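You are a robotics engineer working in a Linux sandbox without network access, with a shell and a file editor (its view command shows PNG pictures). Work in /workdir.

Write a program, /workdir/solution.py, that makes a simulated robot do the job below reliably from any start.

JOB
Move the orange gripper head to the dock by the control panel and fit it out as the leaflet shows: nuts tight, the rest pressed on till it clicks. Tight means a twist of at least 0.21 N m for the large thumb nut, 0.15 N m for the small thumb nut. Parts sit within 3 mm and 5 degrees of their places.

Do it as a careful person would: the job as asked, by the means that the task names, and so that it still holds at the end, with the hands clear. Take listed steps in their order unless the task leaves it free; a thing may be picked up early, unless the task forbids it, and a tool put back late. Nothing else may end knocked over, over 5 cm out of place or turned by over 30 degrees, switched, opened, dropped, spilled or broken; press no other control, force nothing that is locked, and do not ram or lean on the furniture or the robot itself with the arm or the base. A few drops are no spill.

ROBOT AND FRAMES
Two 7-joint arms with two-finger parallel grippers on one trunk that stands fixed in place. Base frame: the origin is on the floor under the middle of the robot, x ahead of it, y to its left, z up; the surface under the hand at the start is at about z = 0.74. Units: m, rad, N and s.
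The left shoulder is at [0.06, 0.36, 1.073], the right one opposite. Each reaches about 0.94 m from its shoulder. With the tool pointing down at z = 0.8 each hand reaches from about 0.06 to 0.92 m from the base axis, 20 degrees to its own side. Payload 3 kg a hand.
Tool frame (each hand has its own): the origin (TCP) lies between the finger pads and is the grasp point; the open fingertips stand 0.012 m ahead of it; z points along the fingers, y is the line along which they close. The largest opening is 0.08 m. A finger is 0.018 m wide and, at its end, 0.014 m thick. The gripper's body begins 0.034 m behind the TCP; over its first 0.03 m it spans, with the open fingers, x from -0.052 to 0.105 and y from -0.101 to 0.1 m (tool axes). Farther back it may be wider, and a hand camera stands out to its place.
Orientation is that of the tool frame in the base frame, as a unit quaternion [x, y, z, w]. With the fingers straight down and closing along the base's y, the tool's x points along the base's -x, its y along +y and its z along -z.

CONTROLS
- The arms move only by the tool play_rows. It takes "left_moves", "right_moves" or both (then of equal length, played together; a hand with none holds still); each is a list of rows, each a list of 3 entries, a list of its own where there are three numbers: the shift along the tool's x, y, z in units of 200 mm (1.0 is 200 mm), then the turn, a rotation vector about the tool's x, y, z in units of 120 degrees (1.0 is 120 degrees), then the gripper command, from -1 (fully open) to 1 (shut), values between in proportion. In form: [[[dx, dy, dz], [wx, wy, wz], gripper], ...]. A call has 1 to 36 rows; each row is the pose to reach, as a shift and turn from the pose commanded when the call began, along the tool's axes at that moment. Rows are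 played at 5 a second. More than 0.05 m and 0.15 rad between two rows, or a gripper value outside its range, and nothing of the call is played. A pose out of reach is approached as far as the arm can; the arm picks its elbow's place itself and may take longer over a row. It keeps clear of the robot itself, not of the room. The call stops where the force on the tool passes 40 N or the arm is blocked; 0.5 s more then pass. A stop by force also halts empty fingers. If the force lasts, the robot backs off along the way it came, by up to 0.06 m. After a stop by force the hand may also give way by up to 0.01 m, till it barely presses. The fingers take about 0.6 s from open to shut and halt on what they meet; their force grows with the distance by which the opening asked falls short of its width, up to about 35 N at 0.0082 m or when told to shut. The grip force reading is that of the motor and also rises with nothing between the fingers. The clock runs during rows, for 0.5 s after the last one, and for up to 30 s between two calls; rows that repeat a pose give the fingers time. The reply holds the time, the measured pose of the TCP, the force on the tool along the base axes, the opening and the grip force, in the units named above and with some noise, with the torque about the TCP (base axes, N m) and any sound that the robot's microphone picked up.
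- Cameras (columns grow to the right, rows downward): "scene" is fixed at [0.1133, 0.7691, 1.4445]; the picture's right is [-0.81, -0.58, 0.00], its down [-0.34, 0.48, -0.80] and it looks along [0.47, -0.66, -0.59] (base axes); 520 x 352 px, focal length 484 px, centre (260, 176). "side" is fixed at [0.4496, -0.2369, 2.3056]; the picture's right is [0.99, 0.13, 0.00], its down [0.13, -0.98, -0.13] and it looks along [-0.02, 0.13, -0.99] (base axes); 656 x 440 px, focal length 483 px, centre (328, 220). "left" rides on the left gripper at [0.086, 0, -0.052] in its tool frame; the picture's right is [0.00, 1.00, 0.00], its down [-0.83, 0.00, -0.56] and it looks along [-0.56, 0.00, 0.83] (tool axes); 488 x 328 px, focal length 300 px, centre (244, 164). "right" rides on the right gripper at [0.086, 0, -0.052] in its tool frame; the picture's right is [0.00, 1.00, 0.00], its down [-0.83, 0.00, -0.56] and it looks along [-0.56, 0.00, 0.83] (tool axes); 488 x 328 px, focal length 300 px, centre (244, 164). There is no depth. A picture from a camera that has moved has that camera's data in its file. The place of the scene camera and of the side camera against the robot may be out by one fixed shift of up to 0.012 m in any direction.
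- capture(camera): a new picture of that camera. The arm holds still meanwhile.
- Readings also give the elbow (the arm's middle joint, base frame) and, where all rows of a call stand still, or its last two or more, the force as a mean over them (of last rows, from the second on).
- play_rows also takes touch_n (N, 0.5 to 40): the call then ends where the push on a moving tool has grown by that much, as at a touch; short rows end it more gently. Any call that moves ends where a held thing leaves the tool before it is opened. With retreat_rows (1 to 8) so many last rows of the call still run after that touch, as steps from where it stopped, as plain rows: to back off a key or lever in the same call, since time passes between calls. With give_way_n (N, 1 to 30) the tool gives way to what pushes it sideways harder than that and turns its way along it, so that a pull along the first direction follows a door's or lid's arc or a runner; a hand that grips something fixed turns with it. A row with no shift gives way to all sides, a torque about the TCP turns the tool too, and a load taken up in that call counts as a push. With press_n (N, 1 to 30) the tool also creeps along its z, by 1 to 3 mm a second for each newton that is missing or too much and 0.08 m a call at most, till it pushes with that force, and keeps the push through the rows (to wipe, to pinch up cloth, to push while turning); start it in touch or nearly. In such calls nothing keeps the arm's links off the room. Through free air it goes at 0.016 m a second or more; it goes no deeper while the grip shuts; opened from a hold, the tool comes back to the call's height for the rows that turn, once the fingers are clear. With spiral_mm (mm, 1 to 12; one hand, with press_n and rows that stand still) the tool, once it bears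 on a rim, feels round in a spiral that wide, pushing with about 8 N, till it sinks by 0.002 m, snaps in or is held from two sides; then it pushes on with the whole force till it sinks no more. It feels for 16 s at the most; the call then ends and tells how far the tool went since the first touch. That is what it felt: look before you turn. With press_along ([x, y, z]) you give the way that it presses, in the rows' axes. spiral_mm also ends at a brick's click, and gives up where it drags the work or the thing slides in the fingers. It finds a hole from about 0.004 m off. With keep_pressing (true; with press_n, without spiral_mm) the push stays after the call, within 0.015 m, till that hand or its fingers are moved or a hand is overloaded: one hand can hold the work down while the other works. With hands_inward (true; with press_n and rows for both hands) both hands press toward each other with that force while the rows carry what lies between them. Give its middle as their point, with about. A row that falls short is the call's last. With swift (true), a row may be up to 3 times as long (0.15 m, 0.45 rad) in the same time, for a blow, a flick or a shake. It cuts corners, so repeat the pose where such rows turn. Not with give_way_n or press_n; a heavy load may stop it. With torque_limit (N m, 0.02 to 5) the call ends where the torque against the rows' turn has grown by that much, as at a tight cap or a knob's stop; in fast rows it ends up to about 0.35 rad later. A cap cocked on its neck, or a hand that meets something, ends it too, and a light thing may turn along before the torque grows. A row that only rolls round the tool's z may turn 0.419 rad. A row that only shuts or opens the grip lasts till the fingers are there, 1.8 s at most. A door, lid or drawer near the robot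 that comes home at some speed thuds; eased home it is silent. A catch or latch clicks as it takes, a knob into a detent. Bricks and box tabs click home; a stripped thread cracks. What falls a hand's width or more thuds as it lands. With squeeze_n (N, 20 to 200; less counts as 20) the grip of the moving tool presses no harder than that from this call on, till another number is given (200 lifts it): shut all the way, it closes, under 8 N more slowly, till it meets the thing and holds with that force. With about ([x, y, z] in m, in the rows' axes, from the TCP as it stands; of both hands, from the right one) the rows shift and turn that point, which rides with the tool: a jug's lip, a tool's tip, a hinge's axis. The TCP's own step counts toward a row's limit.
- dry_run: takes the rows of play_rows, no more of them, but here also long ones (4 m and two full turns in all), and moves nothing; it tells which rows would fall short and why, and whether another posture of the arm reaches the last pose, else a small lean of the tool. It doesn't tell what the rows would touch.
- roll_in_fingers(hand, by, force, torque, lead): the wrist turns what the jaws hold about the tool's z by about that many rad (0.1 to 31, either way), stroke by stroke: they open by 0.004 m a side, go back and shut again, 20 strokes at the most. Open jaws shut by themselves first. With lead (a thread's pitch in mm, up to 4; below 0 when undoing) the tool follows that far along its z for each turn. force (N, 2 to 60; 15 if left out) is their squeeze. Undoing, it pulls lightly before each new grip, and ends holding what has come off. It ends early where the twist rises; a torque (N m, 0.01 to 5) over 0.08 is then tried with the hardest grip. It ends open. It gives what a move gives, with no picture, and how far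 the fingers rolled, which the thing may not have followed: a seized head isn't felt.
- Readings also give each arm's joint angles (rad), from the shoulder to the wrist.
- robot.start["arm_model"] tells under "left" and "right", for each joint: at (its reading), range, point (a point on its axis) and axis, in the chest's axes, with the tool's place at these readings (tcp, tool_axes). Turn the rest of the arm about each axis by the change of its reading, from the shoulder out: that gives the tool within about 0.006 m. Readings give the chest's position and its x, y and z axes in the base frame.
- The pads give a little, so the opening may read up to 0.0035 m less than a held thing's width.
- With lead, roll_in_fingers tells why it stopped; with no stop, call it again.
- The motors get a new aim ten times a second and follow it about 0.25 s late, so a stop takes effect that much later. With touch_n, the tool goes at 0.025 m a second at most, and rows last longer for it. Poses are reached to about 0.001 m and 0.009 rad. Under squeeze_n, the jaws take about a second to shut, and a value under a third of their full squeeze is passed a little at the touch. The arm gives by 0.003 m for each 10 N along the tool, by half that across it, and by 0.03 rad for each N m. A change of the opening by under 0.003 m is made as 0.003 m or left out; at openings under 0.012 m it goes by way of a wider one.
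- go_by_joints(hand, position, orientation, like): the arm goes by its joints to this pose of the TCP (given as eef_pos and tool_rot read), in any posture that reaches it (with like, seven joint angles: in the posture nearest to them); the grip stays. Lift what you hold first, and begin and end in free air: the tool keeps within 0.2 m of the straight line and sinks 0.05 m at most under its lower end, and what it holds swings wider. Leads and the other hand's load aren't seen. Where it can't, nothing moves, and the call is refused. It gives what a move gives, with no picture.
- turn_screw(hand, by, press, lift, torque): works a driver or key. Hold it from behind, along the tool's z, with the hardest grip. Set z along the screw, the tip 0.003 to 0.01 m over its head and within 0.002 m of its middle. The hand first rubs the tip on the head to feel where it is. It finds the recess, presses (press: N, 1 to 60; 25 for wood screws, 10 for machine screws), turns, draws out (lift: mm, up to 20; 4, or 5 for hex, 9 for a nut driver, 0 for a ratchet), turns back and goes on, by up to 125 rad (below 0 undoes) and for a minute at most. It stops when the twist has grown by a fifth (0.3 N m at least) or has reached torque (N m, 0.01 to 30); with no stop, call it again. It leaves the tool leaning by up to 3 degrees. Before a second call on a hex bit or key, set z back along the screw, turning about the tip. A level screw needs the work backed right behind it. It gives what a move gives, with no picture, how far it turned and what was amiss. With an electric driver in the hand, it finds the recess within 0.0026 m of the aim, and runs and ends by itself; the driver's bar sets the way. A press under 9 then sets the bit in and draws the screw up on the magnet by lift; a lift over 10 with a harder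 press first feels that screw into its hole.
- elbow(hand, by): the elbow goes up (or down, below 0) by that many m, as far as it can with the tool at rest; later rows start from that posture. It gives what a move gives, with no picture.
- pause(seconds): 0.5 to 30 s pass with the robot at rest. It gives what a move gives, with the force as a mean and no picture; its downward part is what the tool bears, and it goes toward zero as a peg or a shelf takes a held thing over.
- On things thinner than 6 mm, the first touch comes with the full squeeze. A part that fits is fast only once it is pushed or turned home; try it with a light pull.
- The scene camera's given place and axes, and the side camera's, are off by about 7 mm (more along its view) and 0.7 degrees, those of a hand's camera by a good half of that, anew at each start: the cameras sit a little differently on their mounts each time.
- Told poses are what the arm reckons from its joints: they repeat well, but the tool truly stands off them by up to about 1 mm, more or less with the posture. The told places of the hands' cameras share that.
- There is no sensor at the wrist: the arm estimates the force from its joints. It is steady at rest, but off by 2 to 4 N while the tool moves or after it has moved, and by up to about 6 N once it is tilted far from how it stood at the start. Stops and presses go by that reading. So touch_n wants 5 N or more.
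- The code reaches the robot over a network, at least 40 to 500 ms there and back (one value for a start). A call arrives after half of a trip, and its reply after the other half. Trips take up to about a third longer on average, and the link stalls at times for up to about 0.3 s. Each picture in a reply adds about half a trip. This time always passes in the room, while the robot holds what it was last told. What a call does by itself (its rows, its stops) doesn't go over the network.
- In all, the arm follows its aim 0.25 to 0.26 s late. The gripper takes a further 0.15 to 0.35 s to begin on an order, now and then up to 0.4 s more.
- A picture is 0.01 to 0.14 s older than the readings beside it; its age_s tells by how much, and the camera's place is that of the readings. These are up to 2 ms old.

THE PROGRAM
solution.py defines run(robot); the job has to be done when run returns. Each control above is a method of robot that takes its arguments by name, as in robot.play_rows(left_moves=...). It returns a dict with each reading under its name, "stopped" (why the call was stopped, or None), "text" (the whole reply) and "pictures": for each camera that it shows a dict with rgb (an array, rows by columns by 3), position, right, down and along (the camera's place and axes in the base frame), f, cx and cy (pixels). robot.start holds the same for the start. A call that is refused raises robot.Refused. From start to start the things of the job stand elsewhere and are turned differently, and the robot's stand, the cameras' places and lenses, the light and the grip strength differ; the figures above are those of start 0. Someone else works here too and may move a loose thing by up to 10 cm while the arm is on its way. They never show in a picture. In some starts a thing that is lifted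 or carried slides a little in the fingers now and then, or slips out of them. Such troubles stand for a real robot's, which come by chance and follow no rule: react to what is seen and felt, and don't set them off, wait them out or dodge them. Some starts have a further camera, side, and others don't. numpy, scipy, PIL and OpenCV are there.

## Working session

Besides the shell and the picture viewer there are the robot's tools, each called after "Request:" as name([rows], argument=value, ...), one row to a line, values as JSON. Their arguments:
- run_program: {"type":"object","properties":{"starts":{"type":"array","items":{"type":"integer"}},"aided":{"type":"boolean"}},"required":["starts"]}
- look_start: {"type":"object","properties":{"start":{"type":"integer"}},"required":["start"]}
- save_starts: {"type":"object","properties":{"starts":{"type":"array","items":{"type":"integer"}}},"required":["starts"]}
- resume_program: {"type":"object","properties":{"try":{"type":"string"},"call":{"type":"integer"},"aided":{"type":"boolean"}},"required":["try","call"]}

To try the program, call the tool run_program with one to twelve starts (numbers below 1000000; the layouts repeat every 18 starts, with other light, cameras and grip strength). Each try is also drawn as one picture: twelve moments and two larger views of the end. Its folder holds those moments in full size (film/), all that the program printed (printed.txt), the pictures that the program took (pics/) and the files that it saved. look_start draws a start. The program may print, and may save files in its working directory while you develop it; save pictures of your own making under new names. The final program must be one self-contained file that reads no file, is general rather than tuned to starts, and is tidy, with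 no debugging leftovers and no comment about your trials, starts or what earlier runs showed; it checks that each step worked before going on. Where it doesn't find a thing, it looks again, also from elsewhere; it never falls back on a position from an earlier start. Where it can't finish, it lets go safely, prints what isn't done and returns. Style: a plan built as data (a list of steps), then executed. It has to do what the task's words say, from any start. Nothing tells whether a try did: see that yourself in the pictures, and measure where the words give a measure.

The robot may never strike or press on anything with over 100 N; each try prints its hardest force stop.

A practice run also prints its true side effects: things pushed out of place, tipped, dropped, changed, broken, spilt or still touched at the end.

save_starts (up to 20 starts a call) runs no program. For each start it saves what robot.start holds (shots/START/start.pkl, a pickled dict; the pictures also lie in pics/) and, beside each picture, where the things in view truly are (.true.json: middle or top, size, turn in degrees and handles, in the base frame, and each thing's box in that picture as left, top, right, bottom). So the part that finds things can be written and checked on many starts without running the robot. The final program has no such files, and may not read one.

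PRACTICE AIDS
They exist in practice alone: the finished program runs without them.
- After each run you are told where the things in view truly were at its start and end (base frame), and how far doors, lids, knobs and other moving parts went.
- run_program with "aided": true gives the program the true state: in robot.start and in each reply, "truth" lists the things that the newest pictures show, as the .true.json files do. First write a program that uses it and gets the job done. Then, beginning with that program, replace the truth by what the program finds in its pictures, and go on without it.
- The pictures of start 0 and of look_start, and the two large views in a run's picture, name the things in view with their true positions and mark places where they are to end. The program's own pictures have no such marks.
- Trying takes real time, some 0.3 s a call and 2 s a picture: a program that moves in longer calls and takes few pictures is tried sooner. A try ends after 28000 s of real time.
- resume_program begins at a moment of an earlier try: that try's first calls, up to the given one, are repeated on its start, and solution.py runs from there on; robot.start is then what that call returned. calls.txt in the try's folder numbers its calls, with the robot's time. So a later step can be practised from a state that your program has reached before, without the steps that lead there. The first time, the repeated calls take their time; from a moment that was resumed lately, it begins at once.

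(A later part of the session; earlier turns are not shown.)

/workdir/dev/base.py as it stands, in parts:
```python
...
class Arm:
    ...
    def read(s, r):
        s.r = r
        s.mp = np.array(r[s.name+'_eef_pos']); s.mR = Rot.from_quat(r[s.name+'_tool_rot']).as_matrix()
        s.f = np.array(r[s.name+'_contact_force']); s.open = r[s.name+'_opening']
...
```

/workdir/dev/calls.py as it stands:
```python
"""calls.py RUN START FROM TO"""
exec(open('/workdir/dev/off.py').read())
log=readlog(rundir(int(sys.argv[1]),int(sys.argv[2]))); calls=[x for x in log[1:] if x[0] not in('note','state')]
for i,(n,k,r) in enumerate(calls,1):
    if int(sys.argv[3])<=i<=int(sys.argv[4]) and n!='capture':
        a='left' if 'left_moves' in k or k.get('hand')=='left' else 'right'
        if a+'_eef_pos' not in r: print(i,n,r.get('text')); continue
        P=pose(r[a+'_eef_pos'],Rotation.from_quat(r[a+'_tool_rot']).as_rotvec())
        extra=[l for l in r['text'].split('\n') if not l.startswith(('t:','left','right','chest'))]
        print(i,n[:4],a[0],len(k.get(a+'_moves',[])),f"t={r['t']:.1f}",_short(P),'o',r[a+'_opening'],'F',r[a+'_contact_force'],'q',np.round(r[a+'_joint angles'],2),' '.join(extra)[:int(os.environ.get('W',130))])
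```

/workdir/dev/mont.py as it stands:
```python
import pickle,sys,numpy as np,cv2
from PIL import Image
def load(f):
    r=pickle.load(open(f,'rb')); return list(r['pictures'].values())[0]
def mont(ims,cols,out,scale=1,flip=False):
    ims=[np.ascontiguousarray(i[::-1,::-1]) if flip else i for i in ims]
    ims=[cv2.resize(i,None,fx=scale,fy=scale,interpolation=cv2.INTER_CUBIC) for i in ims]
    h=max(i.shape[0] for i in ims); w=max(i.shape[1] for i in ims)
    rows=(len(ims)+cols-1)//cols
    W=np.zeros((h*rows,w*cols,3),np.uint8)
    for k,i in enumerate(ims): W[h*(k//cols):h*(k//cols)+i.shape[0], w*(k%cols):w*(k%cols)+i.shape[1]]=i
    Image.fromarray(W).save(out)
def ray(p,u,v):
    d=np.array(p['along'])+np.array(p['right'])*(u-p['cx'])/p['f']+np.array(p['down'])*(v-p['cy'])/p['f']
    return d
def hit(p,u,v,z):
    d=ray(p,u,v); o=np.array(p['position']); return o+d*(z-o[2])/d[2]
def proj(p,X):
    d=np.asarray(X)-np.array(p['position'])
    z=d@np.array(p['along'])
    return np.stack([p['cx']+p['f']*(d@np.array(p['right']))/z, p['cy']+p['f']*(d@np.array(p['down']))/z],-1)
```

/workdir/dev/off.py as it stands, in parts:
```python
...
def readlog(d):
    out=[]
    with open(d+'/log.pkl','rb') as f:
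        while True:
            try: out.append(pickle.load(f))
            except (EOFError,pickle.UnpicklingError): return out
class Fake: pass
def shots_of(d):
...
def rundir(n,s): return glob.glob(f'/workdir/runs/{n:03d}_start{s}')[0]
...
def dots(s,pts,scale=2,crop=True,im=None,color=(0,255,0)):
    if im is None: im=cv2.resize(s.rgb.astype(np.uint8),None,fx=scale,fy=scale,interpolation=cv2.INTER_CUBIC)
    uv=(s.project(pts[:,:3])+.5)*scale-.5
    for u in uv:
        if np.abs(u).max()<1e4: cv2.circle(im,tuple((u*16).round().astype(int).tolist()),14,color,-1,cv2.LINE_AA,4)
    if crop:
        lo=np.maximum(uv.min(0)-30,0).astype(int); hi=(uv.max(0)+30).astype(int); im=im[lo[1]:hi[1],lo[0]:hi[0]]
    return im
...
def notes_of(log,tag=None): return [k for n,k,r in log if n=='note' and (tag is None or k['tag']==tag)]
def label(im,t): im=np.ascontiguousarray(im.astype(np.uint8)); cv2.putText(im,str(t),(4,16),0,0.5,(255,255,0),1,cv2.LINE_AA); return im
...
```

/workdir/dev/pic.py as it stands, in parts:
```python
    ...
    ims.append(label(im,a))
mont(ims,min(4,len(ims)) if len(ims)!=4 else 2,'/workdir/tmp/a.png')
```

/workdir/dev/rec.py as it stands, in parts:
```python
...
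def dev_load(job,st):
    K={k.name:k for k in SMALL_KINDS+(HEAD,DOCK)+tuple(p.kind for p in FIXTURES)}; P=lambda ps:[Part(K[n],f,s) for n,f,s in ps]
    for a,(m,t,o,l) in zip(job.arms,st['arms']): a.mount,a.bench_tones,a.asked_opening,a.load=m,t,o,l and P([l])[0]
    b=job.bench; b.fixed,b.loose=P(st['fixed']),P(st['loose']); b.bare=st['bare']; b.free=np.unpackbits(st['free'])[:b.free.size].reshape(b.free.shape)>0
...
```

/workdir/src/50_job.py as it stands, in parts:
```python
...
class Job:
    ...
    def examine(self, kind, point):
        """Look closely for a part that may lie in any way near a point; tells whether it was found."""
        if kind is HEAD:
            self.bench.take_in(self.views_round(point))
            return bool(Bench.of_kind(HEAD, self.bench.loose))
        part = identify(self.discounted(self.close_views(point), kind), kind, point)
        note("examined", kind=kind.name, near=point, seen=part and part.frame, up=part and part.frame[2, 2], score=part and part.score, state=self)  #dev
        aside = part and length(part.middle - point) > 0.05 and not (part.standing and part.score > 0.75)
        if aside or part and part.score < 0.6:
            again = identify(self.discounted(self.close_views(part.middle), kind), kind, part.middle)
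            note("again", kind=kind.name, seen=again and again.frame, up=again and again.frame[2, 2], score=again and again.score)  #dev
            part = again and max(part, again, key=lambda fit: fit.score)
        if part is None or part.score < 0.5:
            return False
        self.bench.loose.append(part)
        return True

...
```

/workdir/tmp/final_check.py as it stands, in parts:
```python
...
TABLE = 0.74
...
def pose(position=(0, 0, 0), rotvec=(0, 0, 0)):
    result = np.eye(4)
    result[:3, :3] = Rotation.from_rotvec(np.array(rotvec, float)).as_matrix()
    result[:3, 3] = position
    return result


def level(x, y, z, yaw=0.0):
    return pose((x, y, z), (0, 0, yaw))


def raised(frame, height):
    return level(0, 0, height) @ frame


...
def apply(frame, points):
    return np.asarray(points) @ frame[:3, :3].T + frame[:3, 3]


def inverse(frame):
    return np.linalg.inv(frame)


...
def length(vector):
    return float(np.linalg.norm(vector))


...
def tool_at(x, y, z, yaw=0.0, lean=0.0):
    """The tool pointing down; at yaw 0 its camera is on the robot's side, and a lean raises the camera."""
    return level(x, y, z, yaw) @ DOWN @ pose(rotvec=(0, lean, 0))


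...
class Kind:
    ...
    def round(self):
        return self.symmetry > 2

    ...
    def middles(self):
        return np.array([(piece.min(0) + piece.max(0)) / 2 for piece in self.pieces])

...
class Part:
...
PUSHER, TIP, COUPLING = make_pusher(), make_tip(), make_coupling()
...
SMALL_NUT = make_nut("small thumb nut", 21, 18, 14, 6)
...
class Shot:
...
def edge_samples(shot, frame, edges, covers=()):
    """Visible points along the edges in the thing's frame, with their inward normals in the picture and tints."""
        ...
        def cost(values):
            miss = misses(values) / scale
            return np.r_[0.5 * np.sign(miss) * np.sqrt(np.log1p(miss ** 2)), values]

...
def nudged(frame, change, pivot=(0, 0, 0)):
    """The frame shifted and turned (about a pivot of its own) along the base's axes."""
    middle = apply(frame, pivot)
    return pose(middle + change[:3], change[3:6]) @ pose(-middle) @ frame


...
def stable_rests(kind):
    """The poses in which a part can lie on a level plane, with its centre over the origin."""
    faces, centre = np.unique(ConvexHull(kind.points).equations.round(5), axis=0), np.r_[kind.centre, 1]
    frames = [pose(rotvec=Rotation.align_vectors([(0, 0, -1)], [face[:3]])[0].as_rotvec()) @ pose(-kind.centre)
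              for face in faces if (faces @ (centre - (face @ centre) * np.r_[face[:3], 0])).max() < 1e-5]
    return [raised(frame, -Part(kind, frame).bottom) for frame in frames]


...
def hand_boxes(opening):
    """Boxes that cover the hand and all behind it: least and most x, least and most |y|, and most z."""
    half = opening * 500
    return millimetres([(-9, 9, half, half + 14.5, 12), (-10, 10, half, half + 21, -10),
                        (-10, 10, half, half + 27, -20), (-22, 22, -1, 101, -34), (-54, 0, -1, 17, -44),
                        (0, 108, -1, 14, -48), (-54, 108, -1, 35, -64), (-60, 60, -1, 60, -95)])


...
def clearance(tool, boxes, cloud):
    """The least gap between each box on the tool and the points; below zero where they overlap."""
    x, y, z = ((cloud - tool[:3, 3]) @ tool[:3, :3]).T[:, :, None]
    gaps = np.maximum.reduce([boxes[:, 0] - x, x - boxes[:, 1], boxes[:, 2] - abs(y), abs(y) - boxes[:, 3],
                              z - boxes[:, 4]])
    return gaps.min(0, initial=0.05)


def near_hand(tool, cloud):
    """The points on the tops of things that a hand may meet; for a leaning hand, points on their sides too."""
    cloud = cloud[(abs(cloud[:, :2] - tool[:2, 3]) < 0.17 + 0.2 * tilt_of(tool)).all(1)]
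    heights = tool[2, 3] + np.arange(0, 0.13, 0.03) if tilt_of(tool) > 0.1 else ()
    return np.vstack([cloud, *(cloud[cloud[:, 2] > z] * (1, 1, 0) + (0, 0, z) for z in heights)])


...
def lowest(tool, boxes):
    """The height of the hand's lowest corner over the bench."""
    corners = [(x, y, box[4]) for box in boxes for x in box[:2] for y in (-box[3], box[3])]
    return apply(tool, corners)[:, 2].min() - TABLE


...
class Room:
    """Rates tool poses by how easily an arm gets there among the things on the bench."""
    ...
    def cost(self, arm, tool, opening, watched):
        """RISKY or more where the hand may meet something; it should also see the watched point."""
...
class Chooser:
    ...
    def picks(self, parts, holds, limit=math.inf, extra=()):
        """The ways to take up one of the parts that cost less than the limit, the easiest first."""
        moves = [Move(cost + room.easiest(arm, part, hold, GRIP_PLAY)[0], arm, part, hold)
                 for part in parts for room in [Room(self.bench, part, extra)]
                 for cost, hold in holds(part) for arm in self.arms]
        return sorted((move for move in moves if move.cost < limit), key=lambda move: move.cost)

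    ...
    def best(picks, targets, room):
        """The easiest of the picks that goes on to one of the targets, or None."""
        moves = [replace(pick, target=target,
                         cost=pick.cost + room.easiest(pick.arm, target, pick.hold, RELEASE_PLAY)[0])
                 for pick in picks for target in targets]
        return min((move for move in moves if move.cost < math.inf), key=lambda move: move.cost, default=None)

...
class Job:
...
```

View /workdir/runs/024_start302/film.png

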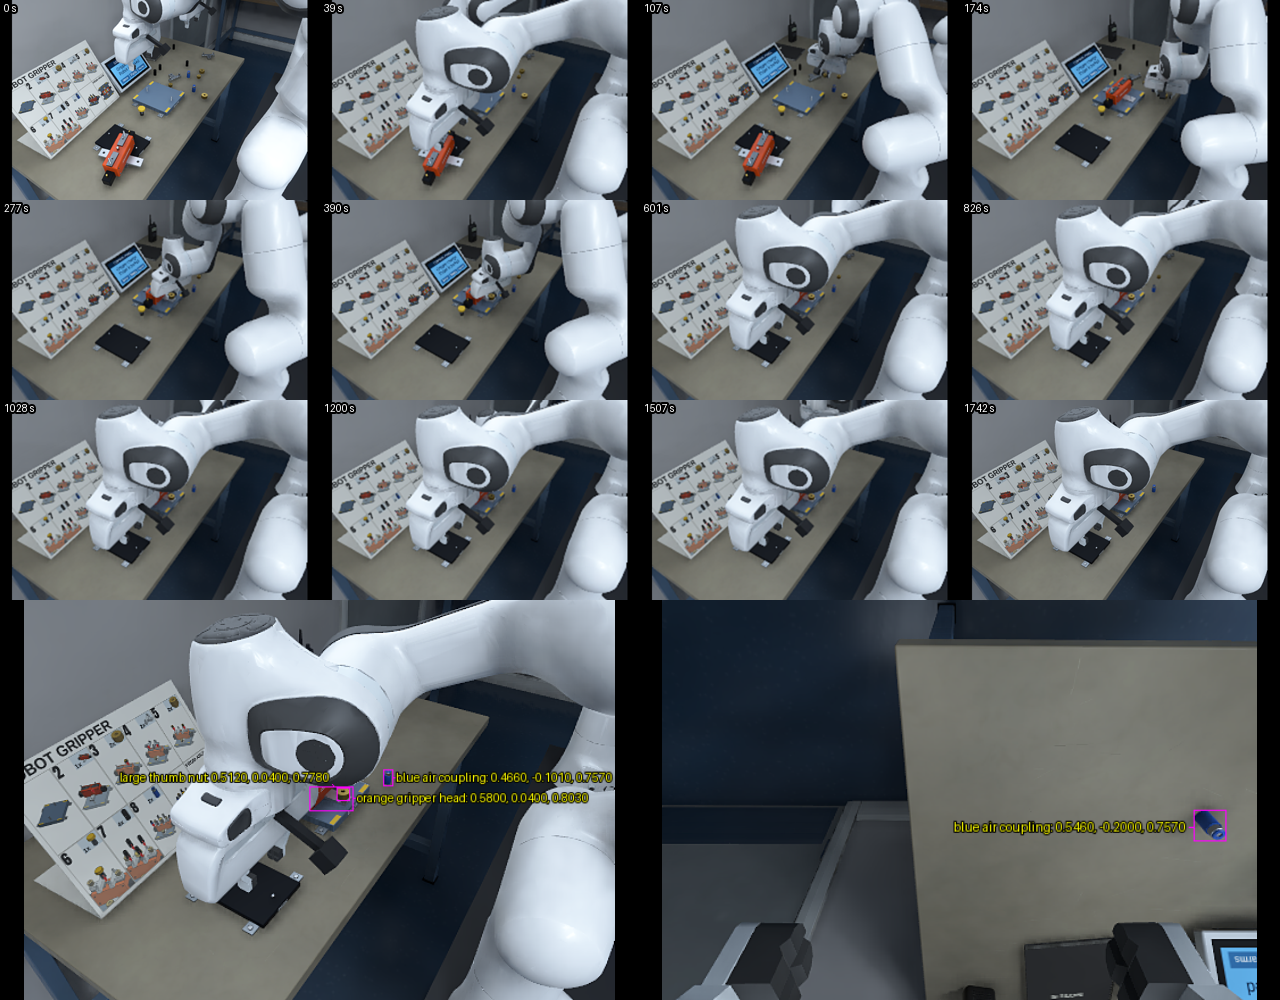

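```bash
cd /workdir && cat dev/pic.py | head -30; python3 dev/calls.py 24 302 662 676; cat > tmp/k7.py <<'EOF'
exec(open('/workdir/dev/off.py').read())
arms,shots,log=shots_of(rundir(24,302))
ss=[s for s in shots if 664<s.call<=674]
ims=[]
k=notes_of(log,'examined')[-1]; f=k['seen']
for s in ss:
    s.rgb=255*(s.rgb/255)**0.7
    ims.append(label(dots(s,apply(f,edge_samples(s,f,TIP.edges)[:,:3]),2,False),s.call))
mont(ims,2,'/workdir/tmp/a.png')
EOF
python3 tmp/k7.py; cat dev/state.py
```

```text
"""pic.py RUN:START:CALL[:tag] ... -> tmp/a.png ; overlays the frame noted at that call"""
exec(open('/workdir/dev/off.py').read())
ims=[]; cache={}
for a in sys.argv[1:]:
    run,st,call=map(int,a.split(':')[:3]); tag=(a.split(':')+[None])[3]
    if (run,st) not in cache: cache={(run,st):shots_of(rundir(run,st))}
    arms,shots,log=cache[run,st]; s=shot_at(shots,call)
    im=s.rgb.astype(np.uint8).copy()
    if tag=='m': im=maskview(s)
    elif tag:
        k=[k for k in notes_of(log) if k['call']==call and k['tag'].startswith(tag)][0]
        im=overlay(s,KIND[k['kind']],k['seen'])
    ims.append(label(im,a))
mont(ims,min(4,len(ims)) if len(ims)!=4 else 2,'/workdir/tmp/a.png')
662 play r 1 t=1402.5 [708.9 -123.1 766.9 y14.9 t0.2] o 0.032 F [-0.5, 1.4, -0.2] q [ 0.44  0.87 -0.1   1.58  0.12  0.7   0.02] 
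663 play r 1 t=1403.5 [708.9 -123.1 766.9 y14.9 t0.2] o 0.0148 F [-0.4, 0.5, -0.1] q [ 0.44  0.87 -0.1   1.58  0.12  0.7   0.02] 
664 play r 21 t=1406.6 [652.8 -75.3 899.3 y41.9 t0.3] o 0.0 F [1.4, 0.6, 1.4] q [ 0.46  0.53 -0.01  1.78  0.01  0.84 -0.29] heard: thud stopped in row 12 (right hand): the held thing left the tool; the commanded pose is now the measured one
665 play r 4 t=1408.0 [652.8 -75.2 934.2 y41.9 t0.3] o 0.0 F [0.3, 2.1, -0.3] q [ 0.46  0.48 -0.01  1.76  0.01  0.9  -0.29] 
666 play r 13 t=1411.3 [642.1 -57.9 859.7 y-58.6 t0.3] o 0.0796 F [1.4, 1.4, 3.9] q [ 0.73  0.61 -0.28  1.79  0.22  0.77  1.36] 
668 play r 19 t=1416.1 [640.2 -89.9 859.4 y48.2 t0.1] o 0.0796 F [0.5, -0.8, 2.1] q [ 0.41  0.55  0.03  1.87 -0.02  0.72 -0.39] 
670 play r 9 t=1419.0 [660.8 -93.1 860.0 y114.0 t0.1] o 0.0796 F [-0.3, 0.9, 0.5] q [ 0.2   0.61  0.24  1.79 -0.2   0.77 -1.45] 
672 play r 9 t=1421.8 [674.1 -75.4 859.2 y179.3 t0.1] o 0.0796 F [1.4, 0.8, 1.6] q [ 0.04  0.71  0.45  1.69 -0.39  0.84 -2.46] 
673 elbo r 0 t=1422.9 [674.3 -75.6 859.3 y179.0 t0.2] o 0.0796 F [0.1, 0.8, 1.5] q [ 0.18  0.67  0.29  1.69 -0.24  0.81 -2.54] 
675 play r 14 t=1437.2 [590.8 -159.0 1013.1 y80.3 t6.0] o 0.0796 F [0.5, 1.1, 0.7] q [ 0.32  0.15  0.07  2.03 -0.12  1.03 -0.95] 
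"""state.py RUN START CALL -> tmp/state.py, to be appended to the build"""
exec(open('/workdir/dev/off.py').read())
import base64,zlib
log=readlog(rundir(int(sys.argv[1]),int(sys.argv[2])))
st=[r for n,k,r in log if n=='state' and k['call']==int(sys.argv[3])][-1]
open('/workdir/tmp/state.py','w').write('\nSTATE=%r\n'%base64.b64encode(zlib.compress(pickle.dumps(st))).decode())
```

View /workdir/tmp/a.png

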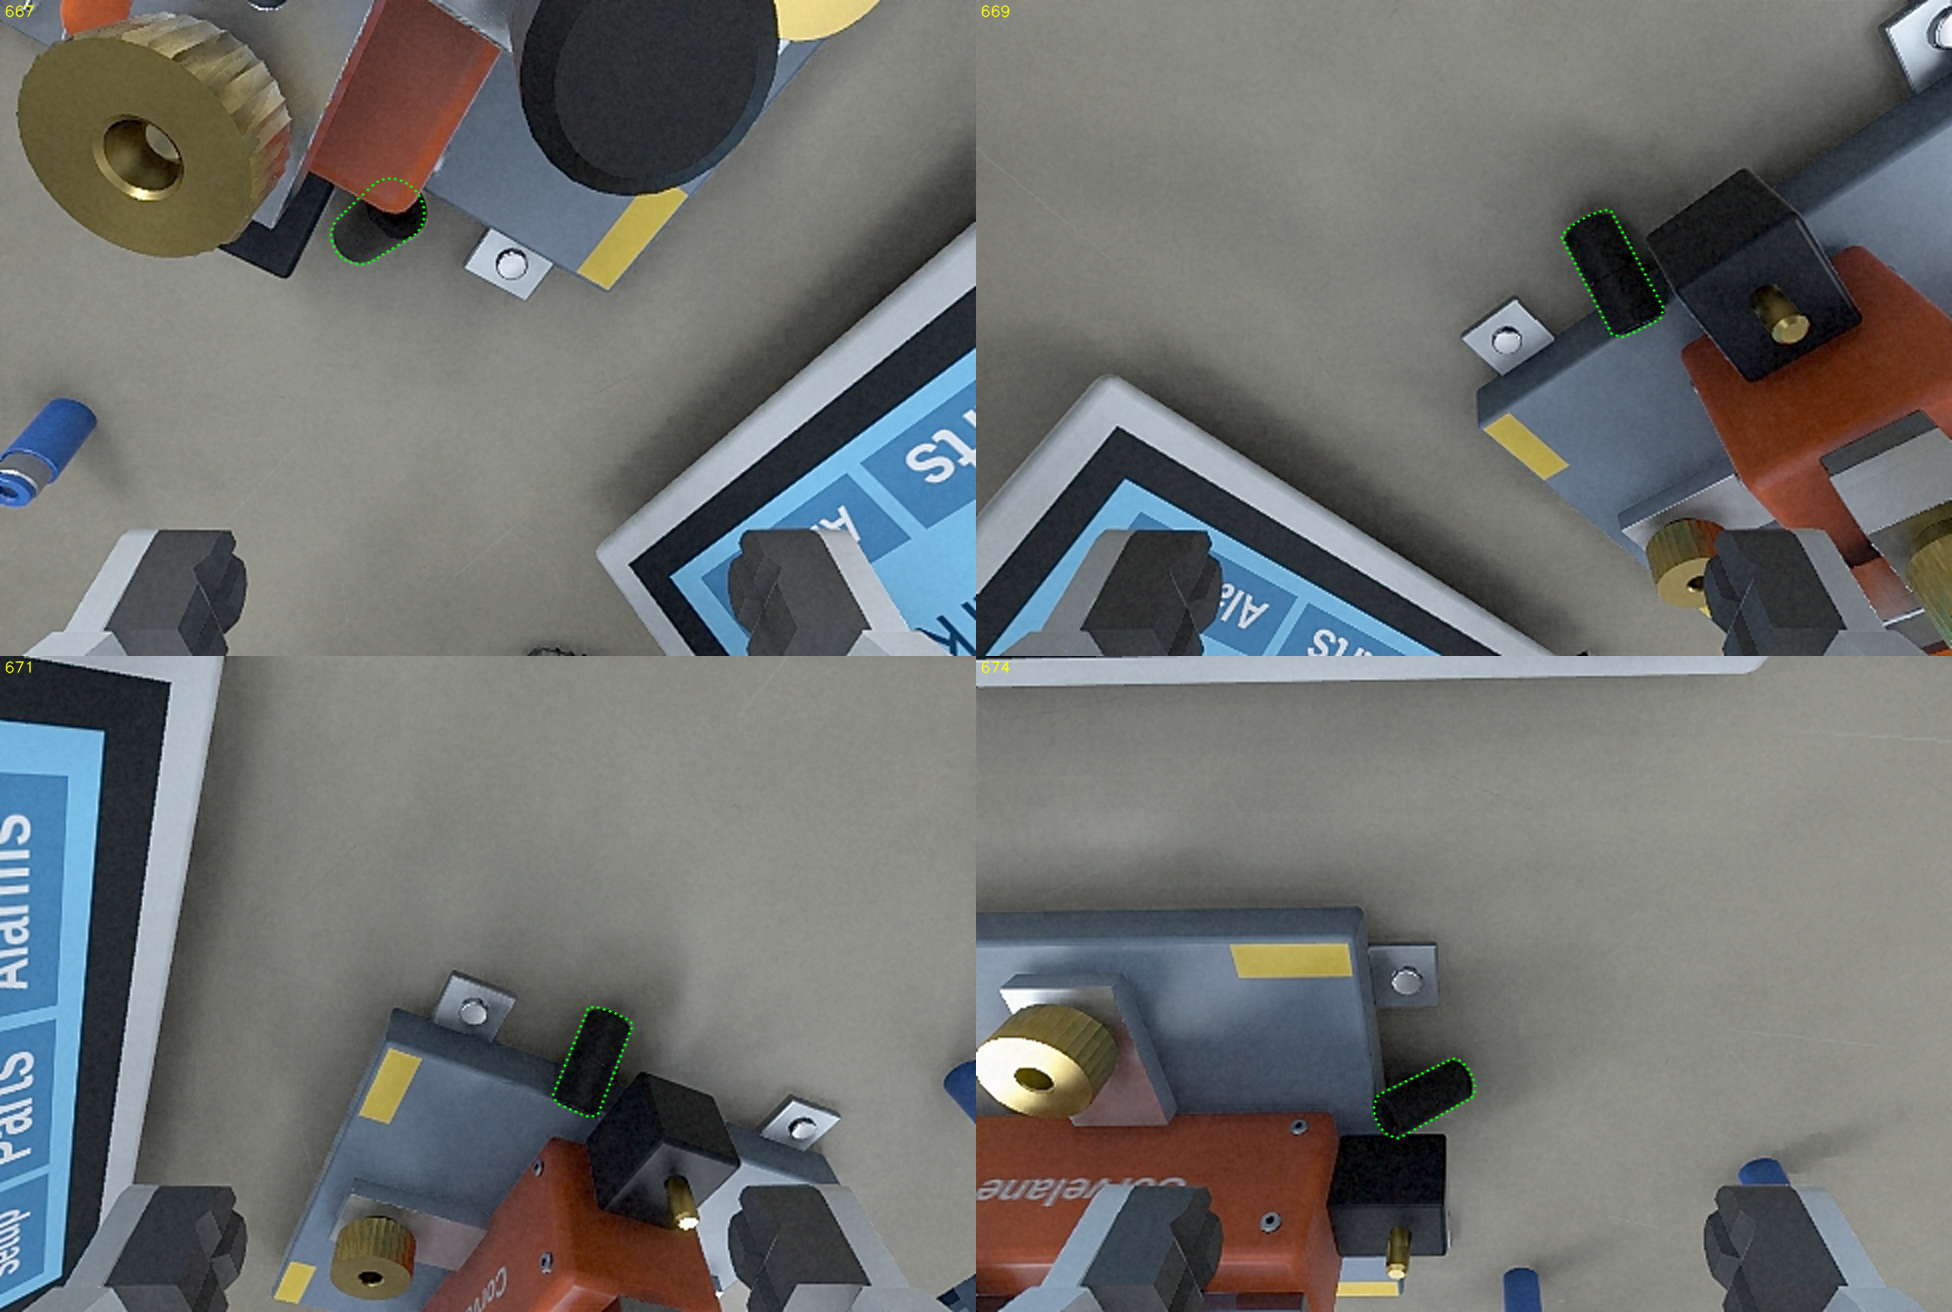

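```bash
cd /workdir && cat dev/rec.py; cat src/45_plan.py; ls tmp | head -100; grep -l "next_move" tmp/*.py
```

```text
import pickle as _pk, base64 as _b64, zlib as _zl
_R=None; STATE=None
class Recorder:
    def __init__(s, robot):
        s._r=robot; s.start=robot.start; s.Refused=robot.Refused; s.n=0; s.t=robot.start['t']; s.f=open('log.pkl','wb'); s.txt=open('notes.txt','w')
        _pk.dump(('start',{},robot.start),s.f)
    def __getattr__(s,name):
        fn=getattr(s._r,name)
        def call(**kw):
            try: r=fn(**kw)
            except s.Refused as e:
                note('refused',name=name,why=str(e)[:200]); raise
            s.n+=1; _pk.dump((name,kw,r),s.f); s.f.flush()
            if 't' in r: s.t=r['t']
            if r.get('stopped') or r.get('heard'): s.txt.write(f"    {s.n} {name}: {str(r.get('stopped'))[:110]} | {r.get('heard','')}\n")
            return r
        return call
def dev_begin(robot):
    global _R
    _R=Recorder(robot); return _R
def _short(v):
    if isinstance(v,np.ndarray) and v.shape==(4,4): return f"[{v[0,3]*1e3:.1f} {v[1,3]*1e3:.1f} {v[2,3]*1e3:.1f} y{math.degrees(yaw_of(v)):.1f} t{math.degrees(tilt_of(v)):.1f}]"
    if isinstance(v,np.ndarray): return str(v.round(4).tolist())
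    if isinstance(v,float): return f"{v:.3f}"
    if isinstance(v,(list,tuple)): return '('+' '.join(map(_short,v))+')'
    return str(v)
def note(tag,state=None,**kw):
    if _R is None: return
    if state is not None:
        P=lambda ps:[(p.kind.name,p.frame,p.score) for p in ps]
        st=dict(arms=[(a.mount,a.bench_tones,a.asked_opening,a.load and P([a.load])[0]) for a in state.arms],fixed=P(state.bench.fixed),loose=P(state.bench.loose),free=np.packbits(state.bench.free),bare=state.bench.bare)
        _pk.dump(('state',{'call':_R.n},st),_R.f)
    _pk.dump(('note',dict(kw,tag=tag,call=_R.n),None),_R.f); _R.f.flush()
    _R.txt.write(f"{_R.n} t={_R.t:.0f} {tag}: "+' '.join(f'{k}={_short(v)}' for k,v in kw.items())+'\n'); _R.txt.flush()
    if tag in('trouble','refused','end'): print(_R.n,f't={_R.t:.0f}',tag,*kw.values())
def dev_load(job,st):
    K={k.name:k for k in SMALL_KINDS+(HEAD,DOCK)+tuple(p.kind for p in FIXTURES)}; P=lambda ps:[Part(K[n],f,s) for n,f,s in ps]
    for a,(m,t,o,l) in zip(job.arms,st['arms']): a.mount,a.bench_tones,a.asked_opening,a.load=m,t,o,l and P([l])[0]
    b=job.bench; b.fixed,b.loose=P(st['fixed']),P(st['loose']); b.bare=st['bare']; b.free=np.unpackbits(st['free'])[:b.free.size].reshape(b.free.shape)>0
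def dev_resume(job):
    if STATE is None: return False
    dev_load(job,_pk.loads(_zl.decompress(_b64.b64decode(STATE)))); return True


# ---------------------------------------------------------------- the plan

@dataclass(eq=False)
class Step:
    """Put a part of one kind on each seat (x, y, z in mm, and a yaw) of each base.

    lead_in is the length in mm of the stud or pin that the part goes over; means names
    the method of Job that makes it fast, and settings are passed to that.
    """
    kind: Kind
    base: Kind
    seats: list
    lead_in: float
    means: str
    settings: tuple = ()

    def seats_on(self, parts):
        return [Seat(part, level(*millimetres(seat[:3]), seat[3]), self.kind)
                for part in parts if part.kind is self.base for seat in self.seats]


@dataclass(eq=False)
class Seat:
    base: Part
    offset: np.ndarray
    kind: Kind

    @property
    def frame(self):
        return self.base.frame @ self.offset


@dataclass
class Thread:
    pitch: float
    length: float
    torque: float


PLAN = [
    Step(HEAD, DOCK, [(0, 0, 0, math.pi / 2)], 21, "lay_on"),
    Step(LARGE_NUT, HEAD, [(0, -68, 8, 0), (0, 68, 8, 0)], 13, "screw_on", (Thread(0.00125, 0.0075, 0.21),)),
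    Step(FINGER, HEAD, [(44, 0, 61, 0), (-44, 0, 61, math.pi)], 26, "lay_on"),
    Step(SMALL_NUT, HEAD, [(58, 0, 75, 0), (-58, 0, 75, 0)], 12, "screw_on", (Thread(0.001, 0.006, 0.15),)),
    Step(PUSHER, HEAD, [(0, 0, 55, 0)], 13, "press_on"),
    Step(TIP, FINGER, [(-17, -30, 14, 0), (-17, 30, 14, 0)], 14, "press_on"),
    Step(COUPLING, HEAD, [(93, 0, 30, 0), (-93, 0, 30, 0)], 13, "press_on"),
]


def assembled(dock):
    """All parts as they will stand in the end."""
    parts = [dock]
    for step in PLAN:
        parts += [Part(step.kind, seat.frame) for seat in step.seats_on(parts)]
    return parts[1:]
a.png
b.png
c.png
cases.pkl
cases.py
final.py
final_check.py
h1.py
h10.py
h11.py
h12.py
h2.py
h2_0.pkl
h2_1.pkl
h3.py
h4.py
h4_0.pkl
h4_1.pkl
h5.py
h6.py
h7.py
h7_0.pkl
h7_1.pkl
h7a_0.pkl
h7a_1.pkl
h8.py
h9.py
j1.py
j2.py
k1.py
k2.py
k3.py
k4.py
k4_0.txt
k4_1.txt
k5.py
k5_0.pkl
k5_1.pkl
k6.py
k7.py
m5left.npy
m5right.npy
o1.txt
o2.txt
off2.py
s1.py
s2.py
scenes0.png
scenes1.png
src_v1
src_v2
src_v3
src_v4
src_v5
src_v6
t1.py
t10.py
t11.py
t12.py
t13.py
t14.py
t15.py
t15b.py
t16.py
t17.py
t18.py
t19.py
t2.py
t20.py
t21.py
t22.py
t23.py
t24.py
t25.py
t26.py
t27.py
t28.py
t29.py
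t3.py
t30.py
t31.py
t32.py
t4.py
t40.py
t40_new.txt
t40_new2.txt
t40_old.txt
t41.py
t5.py
t6.py
t7.py
t8.py
t9.py
tab.py
w1.py
w1a.txt
w1b.txt
tmp/final.py
tmp/final_check.py
tmp/t15.py
tmp/t15b.py
tmp/t16.py
```

```bash
cd /workdir && cat > tmp/m1.py <<'EOF'
exec(open('/workdir/dev/off.py').read())
def job_at(run,start,call):
    log=readlog(rundir(run,start)); rb=Fake(); rb.start=log[0][2]; job=Job(rb)
    st=[r for n,k,r in log if n=='state' and k['call']<=call][-1]; dev_load(job,st); return job
def solid_points(kind):
    pts=[]
    for p in kind.pieces:
        c=p.mean(0); pts+= [p[::3], c+(p[::3]-c)*(1,1,0.33), c+(p[::3]-c)*(1,1,-0.33)]
    return np.vstack(pts)
def hulls_of(parts):
    out=[]
    for part in parts:
        for p in part.pieces:
            if np.ptp(p[:,2])>1e-3: out.append(ConvexHull(p).equations)
    return out
def collides(pts,H): return any(((pts@e[:,:3].T+e[:,3]).max(1)<-0.0003).any() for e in H)
def samples(job,kind,n,rng):
    H=hulls_of(job.bench.fixed+job.bench.loose); dock=job.bench.fixed[0].frame; sp=solid_points(kind); out=[]
    rest=[r for r in stable_rests(kind) if abs(r[2,2])<0.5]
    while len(out)<n:
        x,y=rng.uniform(-0.135,0.17),rng.uniform(-0.135,0.135); on=abs(x)<0.09 and abs(y)<0.08
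        yaw=rng.uniform(0,2*math.pi)
        f=dock@level(x,y,0 if on else -0.02,yaw)@rest[rng.integers(len(rest))]
        if collides(apply(f,sp),H): continue
        if rng.random()<0.6:
            d=np.cross(f[:3,2],(0,0,1)); d/=length(d)
            for i in range(60):
                g=pose(d*0.001)@f
                m=apply(inverse(dock),Part(kind,g).middle)
                if on and not(abs(m[0])<0.095 and abs(m[1])<0.085): break
                if collides(apply(g,sp),H):
                    for s in(1,-1):
                        h=nudged(g,np.r_[0,0,0,0,0,0.06*s],kind.centre)
                        if not collides(apply(h,sp),H): break
                    else: break
                    g=h
                f=g
        out.append(f)
    return out
def plan_view(job,items,path,scale=3000):
    dock=job.bench.fixed[0].frame; im=np.full((int(0.34*scale),int(0.4*scale),3),200,np.uint8)
    uv=lambda p:np.round((apply(inverse(dock),p)[:,:2]*(1,-1)+(0.17,0.17))*scale).astype(np.int32)
    ps=sorted((p for part in job.bench.fixed+job.bench.loose for p in part.pieces),key=lambda p:p[:,2].max())
    for p in ps:
        g=int(np.clip(170-(p[:,2].max()-TABLE)*1200,0,255)); cv2.fillConvexPoly(im,cv2.convexHull(uv(p)),(g,g,g))
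    for part,col in items:
        for p in part.pieces: cv2.polylines(im,[cv2.convexHull(uv(p))],True,col,2)
    return im
EOF
cat > tmp/m2.py <<'EOF'
exec(open('/workdir/tmp/m1.py').read())
job=job_at(24,302,674); real=job.bench.loose[-1]; job.bench.loose=[]
kind={'tip':TIP,'cpl':COUPLING,'nut':SMALL_NUT,'push':PUSHER}[sys.argv[1]]
job.bench.fixed=[p for p in job.bench.fixed if not(kind is SMALL_NUT and p.kind in(PUSHER,TIP)) and not(kind is PUSHER and p.kind in (PUSHER,TIP))]
fs=samples(job,kind,70,np.random.default_rng(1)); res=[]
t=time.time()
for f in fs:
    p=Part(kind,f); job.bench.loose=[p]
    a=job.chooser.picks([p],all_round_holds); b=[] if a and a[0].cost<11 else job.chooser.picks([p],rough_holds)
    res.append((f,a[0].cost if a else math.inf,b[0].cost if b else math.inf))
print(time.time()-t, sum(min(r[1:])<11 for r in res),sum(min(r[1:])<math.inf for r in res),len(res))
pickle.dump(res,open(f'/workdir/tmp/m2_{sys.argv[1]}.pkl','wb'))
job.bench.loose=[]
cv2.imwrite(f'/workdir/tmp/m2_{sys.argv[1]}.png',plan_view(job,[(Part(kind,f),(0,160,0) if min(a,b)<11 else (0,200,255) if min(a,b)<math.inf else (0,0,255)) for f,a,b in res],''))
EOF
(timeout 560 python3 tmp/m2.py tip & timeout 560 python3 tmp/m2.py nut; wait)
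```

```text
400.1408874988556 51 62 70
409.11071276664734 40 50 70
```

```bash
cd /workdir && python3 -c "
import cv2,numpy as np
cv2.imwrite('tmp/a.png',cv2.resize(np.hstack([cv2.imread('tmp/m2_tip.png'),cv2.imread('tmp/m2_nut.png')]),None,fx=0.75,fy=0.75,interpolation=cv2.INTER_AREA))"
```

```text
(no output)
```

View /workdir/tmp/a.png

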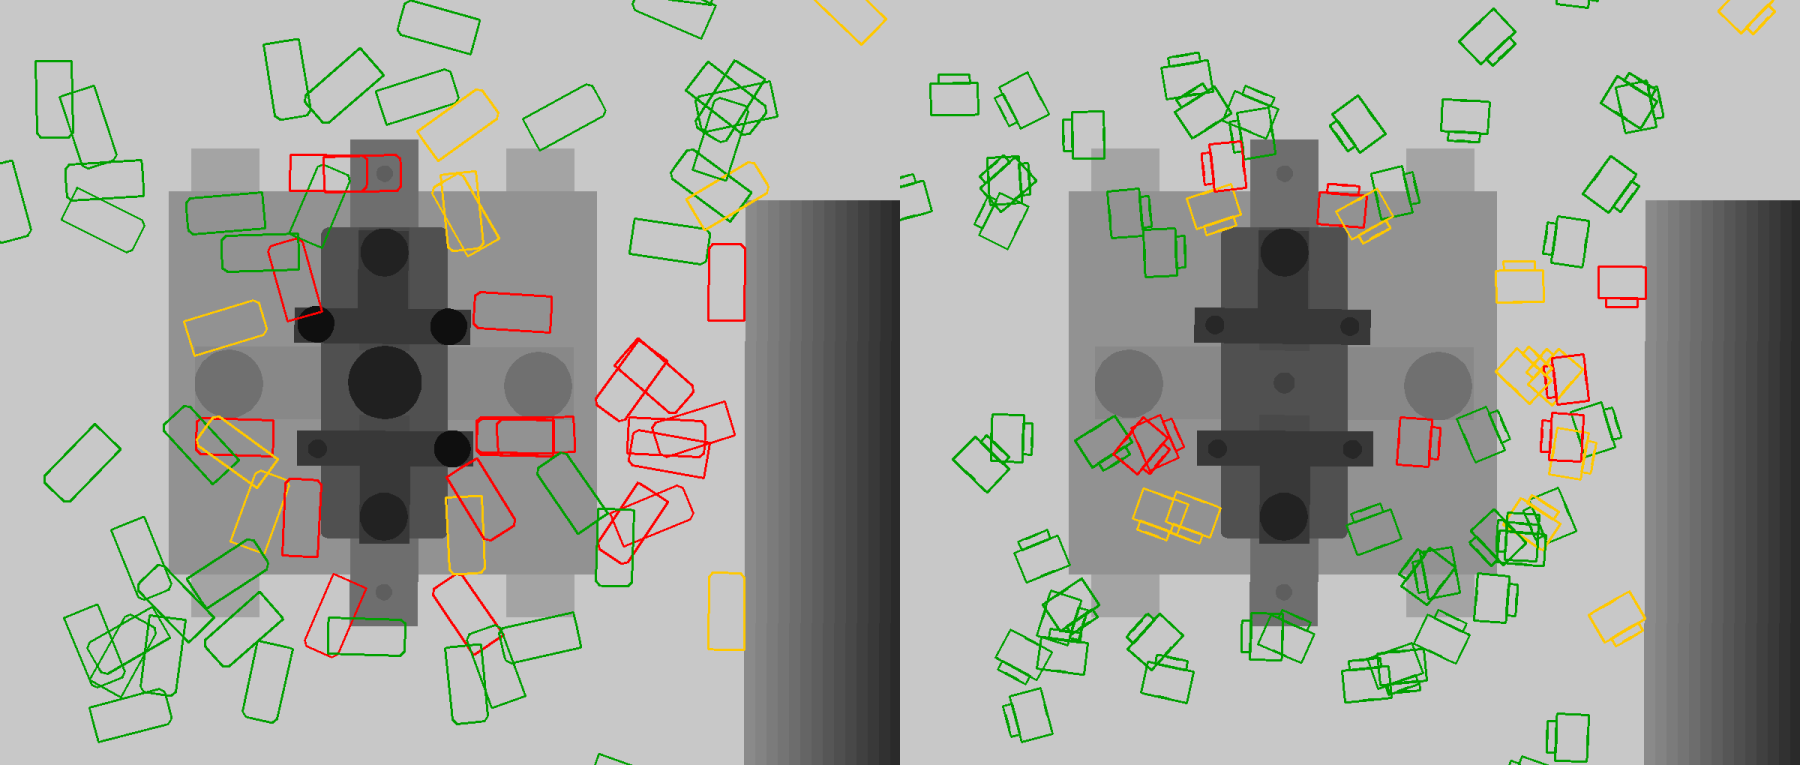

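```bash
cd /workdir && cat > tmp/m3.py <<'EOF'
exec(open('/workdir/tmp/m1.py').read())
job=job_at(24,302,674); real=job.bench.loose[-1]; job.bench.loose=[]
kind={'tip':TIP,'cpl':COUPLING,'nut':SMALL_NUT,'push':PUSHER}[sys.argv[1]]
job.bench.fixed=[p for p in job.bench.fixed if not(kind is SMALL_NUT and p.kind in(PUSHER,TIP)) and not(kind is PUSHER and p.kind in (PUSHER,TIP))]
res=pickle.load(open(f'/workdir/tmp/m2_{sys.argv[1]}.pkl','rb'))
fs=[f for f,a,b in res if min(a,b)>=11]
if kind is TIP: fs=[real.frame]+fs
room=Room(job.bench); out=[]
def rel(p): return (apply(inverse(job.bench.fixed[0].frame),p)*1000).round()
for f in fs:
    p=Part(kind,f); pts=np.vstack(p.pieces); t=time.time(); best=(math.inf,); n=0
    for along in (0,-0.3,0.3):
      x,y,z=apply(f,kind.middles[0]+(0,0,along*kind.height))
      for yaw in np.arange(0,2*math.pi,math.pi/12):
        for lean in (0,-0.25,-0.45,0.3,0.6,0.9):
          for aside in (0,-0.005,0.005):
            tool=tool_at(x,y,z,yaw,lean)@level(aside,0,-0.008)
            loc=apply(inverse(tool),pts); mid=(loc[:,1].max()+loc[:,1].min())/2; tool=tool@level(0,mid,0)
            op=np.ptp(loc[:,1])+0.007
            if lowest(tool,hand_boxes(op))<0.0015: tool=raised(tool,min(0.003,0.0016-lowest(tool,hand_boxes(op))))
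            if clearance(tool,hand_boxes(op),near_hand(tool,room.known)).min()<0.0005: continue
            for arm in job.arms:
                c=room.cost(arm,tool,op,p.middle); n+=c<8
                if c<best[0]: best=(round(c,1),arm.name,along,round(math.degrees(yaw)),lean,aside,round(op,3))
    print(rel(p.middle),best,n,round(time.time()-t),flush=True); out.append((f,best[0]))
pickle.dump(out,open(f'/workdir/tmp/m3_{sys.argv[1]}.pkl','wb'))
EOF
(timeout 560 python3 tmp/m3.py tip >tmp/o1.txt & timeout 560 python3 tmp/m3.py nut > tmp/o2.txt; wait); cat tmp/o1.txt tmp/o2.txt
```

```text
[ -35. -241.   -3.] (np.float64(0.0), 'right', 0, 0, 0, 0, np.float64(0.023)) 1277 8
[ -21. -104.  -12.] (np.float64(2.5), 'right', 0.3, 75, -0.25, 0.005, np.float64(0.028)) 6 6
[206. 168. -12.] (np.float64(26.9), 'left', -0.3, 315, 0, 0.005, np.float64(0.023)) 0 8
[35. 76.  8.] (np.float64(4.5), 'left', -0.3, 195, -0.45, 0, np.float64(0.043)) 4 7
[121.   3. -12.] (inf,) 0 8
[120. -59. -12.] (inf,) 0 8
[138. -21. -12.] (inf,) 0 8
[127. -31. -12.] (inf,) 0 9
[ 59. -23.   8.] (inf,) 0 7
[126. -24. -12.] (inf,) 0 9
[-66. -24.   8.] (inf,) 0 3
[  37. -102.  -12.] (inf,) 0 8
[ 59. -24.   8.] (inf,) 0 7
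[-70.  25.   8.] (inf,) 0 3
[ 68. -24.   8.] (inf,) 0 7
[-54. -57.   8.] (np.float64(3.2), 'right', -0.3, 45, -0.25, 0.005, np.float64(0.035)) 12 3
[58. 31.  8.] (inf,) 0 7
[ -9.  93. -12.] (inf,) 0 6
[111. -63. -12.] (inf,) 0 9
[-39.  46.   8.] (inf,) 0 4
[153.  45. -12.] (inf,) 0 8
[-65. -30.   8.] (inf,) 0 3
[154.  83. -12.] (np.float64(3.2), 'left', -0.3, 345, -0.25, 0, np.float64(0.041)) 2 8
[-36. -60.   8.] (inf,) 0 4
[-24.  93. -12.] (inf,) 0 6
[ 37. -68.   8.] (inf,) 0 6
[ 34. 115. -12.] (np.float64(1.5), 'left', 0.3, 270, -0.25, 0.005, np.float64(0.043)) 14 7
[ 153. -102.  -12.] (inf,) 0 8
[110.   1. -12.] (inf,) 0 9
[36. 75.  8.] (np.float64(4.6), 'left', 0, 195, -0.45, 0, np.float64(0.043)) 8 6
[ 44. -52.   8.] (np.float64(4.6), 'right', 0.3, 135, -0.45, 0, np.float64(0.03)) 1 7
[207. 166. -10.] (np.float64(26.1), 'left', -0.3, 270, 0, 0, np.float64(0.032)) 0 7
[26. 79. 10.] (inf,) 0 5
[120.   4. -10.] (inf,) 0 8
[-30.  76.  10.] (np.float64(4.9), 'right', 0.3, 0, -0.45, 0.005, np.float64(0.03)) 12 4
[129. -32. -10.] (inf,) 0 9
[ 61. -26.  10.] (inf,) 0 6
[124. -24. -10.] (inf,) 0 9
[126.   1. -10.] (inf,) 0 9
[-55. -59.  10.] (np.float64(3.2), 'left', -0.3, 195, 0.6, 0.005, np.float64(0.032)) 32 4
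[105.  45. -10.] (inf,) 0 8
[112. -61. -10.] (np.float64(4.8), 'right', -0.3, 0, 0.3, 0.005, np.float64(0.032)) 1 8
[151.  43. -10.] (inf,) 0 8
[-62. -29.  10.] (inf,) 0 3
[-40. -61.  10.] (np.float64(5.0), 'left', -0.3, 195, 0.6, 0, np.float64(0.032)) 5 4
[-26.  96. -10.] (inf,) 0 5
[ 149. -106.  -10.] (np.float64(2.8), 'right', -0.3, 0, -0.25, 0.005, np.float64(0.031)) 15 8
[108.   5. -10.] (inf,) 0 8
[37. 73. 10.] (np.float64(4.2), 'left', -0.3, 195, -0.45, 0, np.float64(0.029)) 13 6
[-55. -26.  10.] (inf,) 0 3
```

```bash
cd /workdir && cat > tmp/m4.py <<'EOF'
import glob,re
for d in sorted(glob.glob('/workdir/runs/02[0-4]_*')):
    L=open(d+'/notes.txt').read().splitlines()
    dock=[l for l in L if 'calibrated' in l][0]; dx,dy=map(float,re.search(r'dock=\[(\S+) (\S+)',dock).groups())
    n=sum('gripped:' in l for l in L); k=0
    for i,l in enumerate(L):
        if 'left the tool' in l and k<4:
            k+=1
            g=[x for x in L[:i] if ' close:' in x][-1]; e=[x for x in L[i:i+14] if 'examined' in x and 'seen=[' in x]
            s=re.search(r'seen=\[(\S+) (\S+) (\S+)',g).groups()
            t=e and re.search(r'seen=\[(\S+) (\S+) (\S+).*up=(\S+)',e[0]).groups()
            print(d[14:],l.strip()[:24],re.search(r'kind=(.*?) was',g).group(1),'from',round(float(s[0])-dx),round(float(s[1])-dy),'to',t and (round(float(t[0])-dx),round(float(t[1])-dy),t[2],t[3]))
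EOF
python3 tmp/m4.py
```

```text
020_start102 321 play_rows: stopped i gripper finger from -30 -211 to (2, -198, '764.6', '0.000')
020_start102 365 play_rows: stopped i gripper finger from -127 -251 to (-126, -252, '740.0', '1.000')
020_start102 391 play_rows: stopped i gripper finger from -126 -252 to (-26, -211, '753.2', '-1.000')
022_start206 615 play_rows: stopped i black finger tip from -56 -240 to (-46, -158, '747.6', '-0.017')
022_start207 652 play_rows: stopped i blue air coupling from -11 -153 to (-6, -154, '749.6', '-0.049')
022_start209 611 play_rows: stopped i black finger tip from 14 -430 to (16, -428, '740.0', '1.000')
022_start210 60 play_rows: stopped in orange gripper head from -7 400 to []
022_start210 432 play_rows: stopped i small thumb nut from -105 -146 to (-143, -152, '756.1', '-0.998')
022_start210 593 play_rows: stopped i small thumb nut from -138 -243 to (-106, -266, '749.0', '-0.016')
022_start210 837 play_rows: stopped i blue air coupling from -39 -380 to (-39, -383, '740.0', '1.000')
022_start218 227 play_rows: stopped i large thumb nut from -73 -414 to (-122, -296, '755.1', '0.009')
023_start302 92 play_rows: stopped in large thumb nut from -180 -122 to (-113, -52, '758.9', '-0.999')
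023_start304 59 play_rows: stopped in gripper finger from 34 -152 to (25, -160, '740.0', '1.000')
023_start308 61 play_rows: stopped in orange gripper head from -114 234 to []
023_start308 640 play_rows: stopped i black finger tip from 36 -223 to (33, -224, '773.1', '-1.000')
023_start308 664 play_rows: stopped i black finger tip from -2 -216 to (-4, -215, '773.4', '-1.000')
023_start308 848 play_rows: stopped i black finger tip from -160 -109 to (-158, -109, '740.0', '1.000')
023_start309 61 play_rows: stopped in orange gripper head from -15 376 to []
023_start309 701 play_rows: stopped i black finger tip from -154 -384 to (-124, -499, '747.2', '0.006')
023_start310 628 play_rows: stopped i black finger tip from 112 -416 to (37, -226, '747.2', '0.000')
024_start302 94 play_rows: stopped in large thumb nut from -180 -122 to (-163, -120, '740.0', '1.000')
024_start302 664 play_rows: stopped i black finger tip from 129 -163 to (26, -114, '744.2', '0.666')
024_start308 357 play_rows: stopped i gripper finger from -18 -486 to (-32, -381, '740.0', '1.000')
024_start308 379 play_rows: stopped i gripper finger from -29 -381 to (-33, -379, '740.0', '1.000')
024_start308 645 play_rows: stopped i black finger tip from 37 -224 to (36, -224, '740.0', '1.000')
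024_start404 619 play_rows: stopped i black finger tip from -124 -269 to (-126, -268, '740.0', '1.000')
024_start406 734 play_rows: stopped i blue air coupling from -130 -376 to (-99, -263, '749.6', '-0.019')
024_start409 649 play_rows: stopped i blue air coupling from -56 -378 to (-58, -380, '747.6', '-0.017')
```

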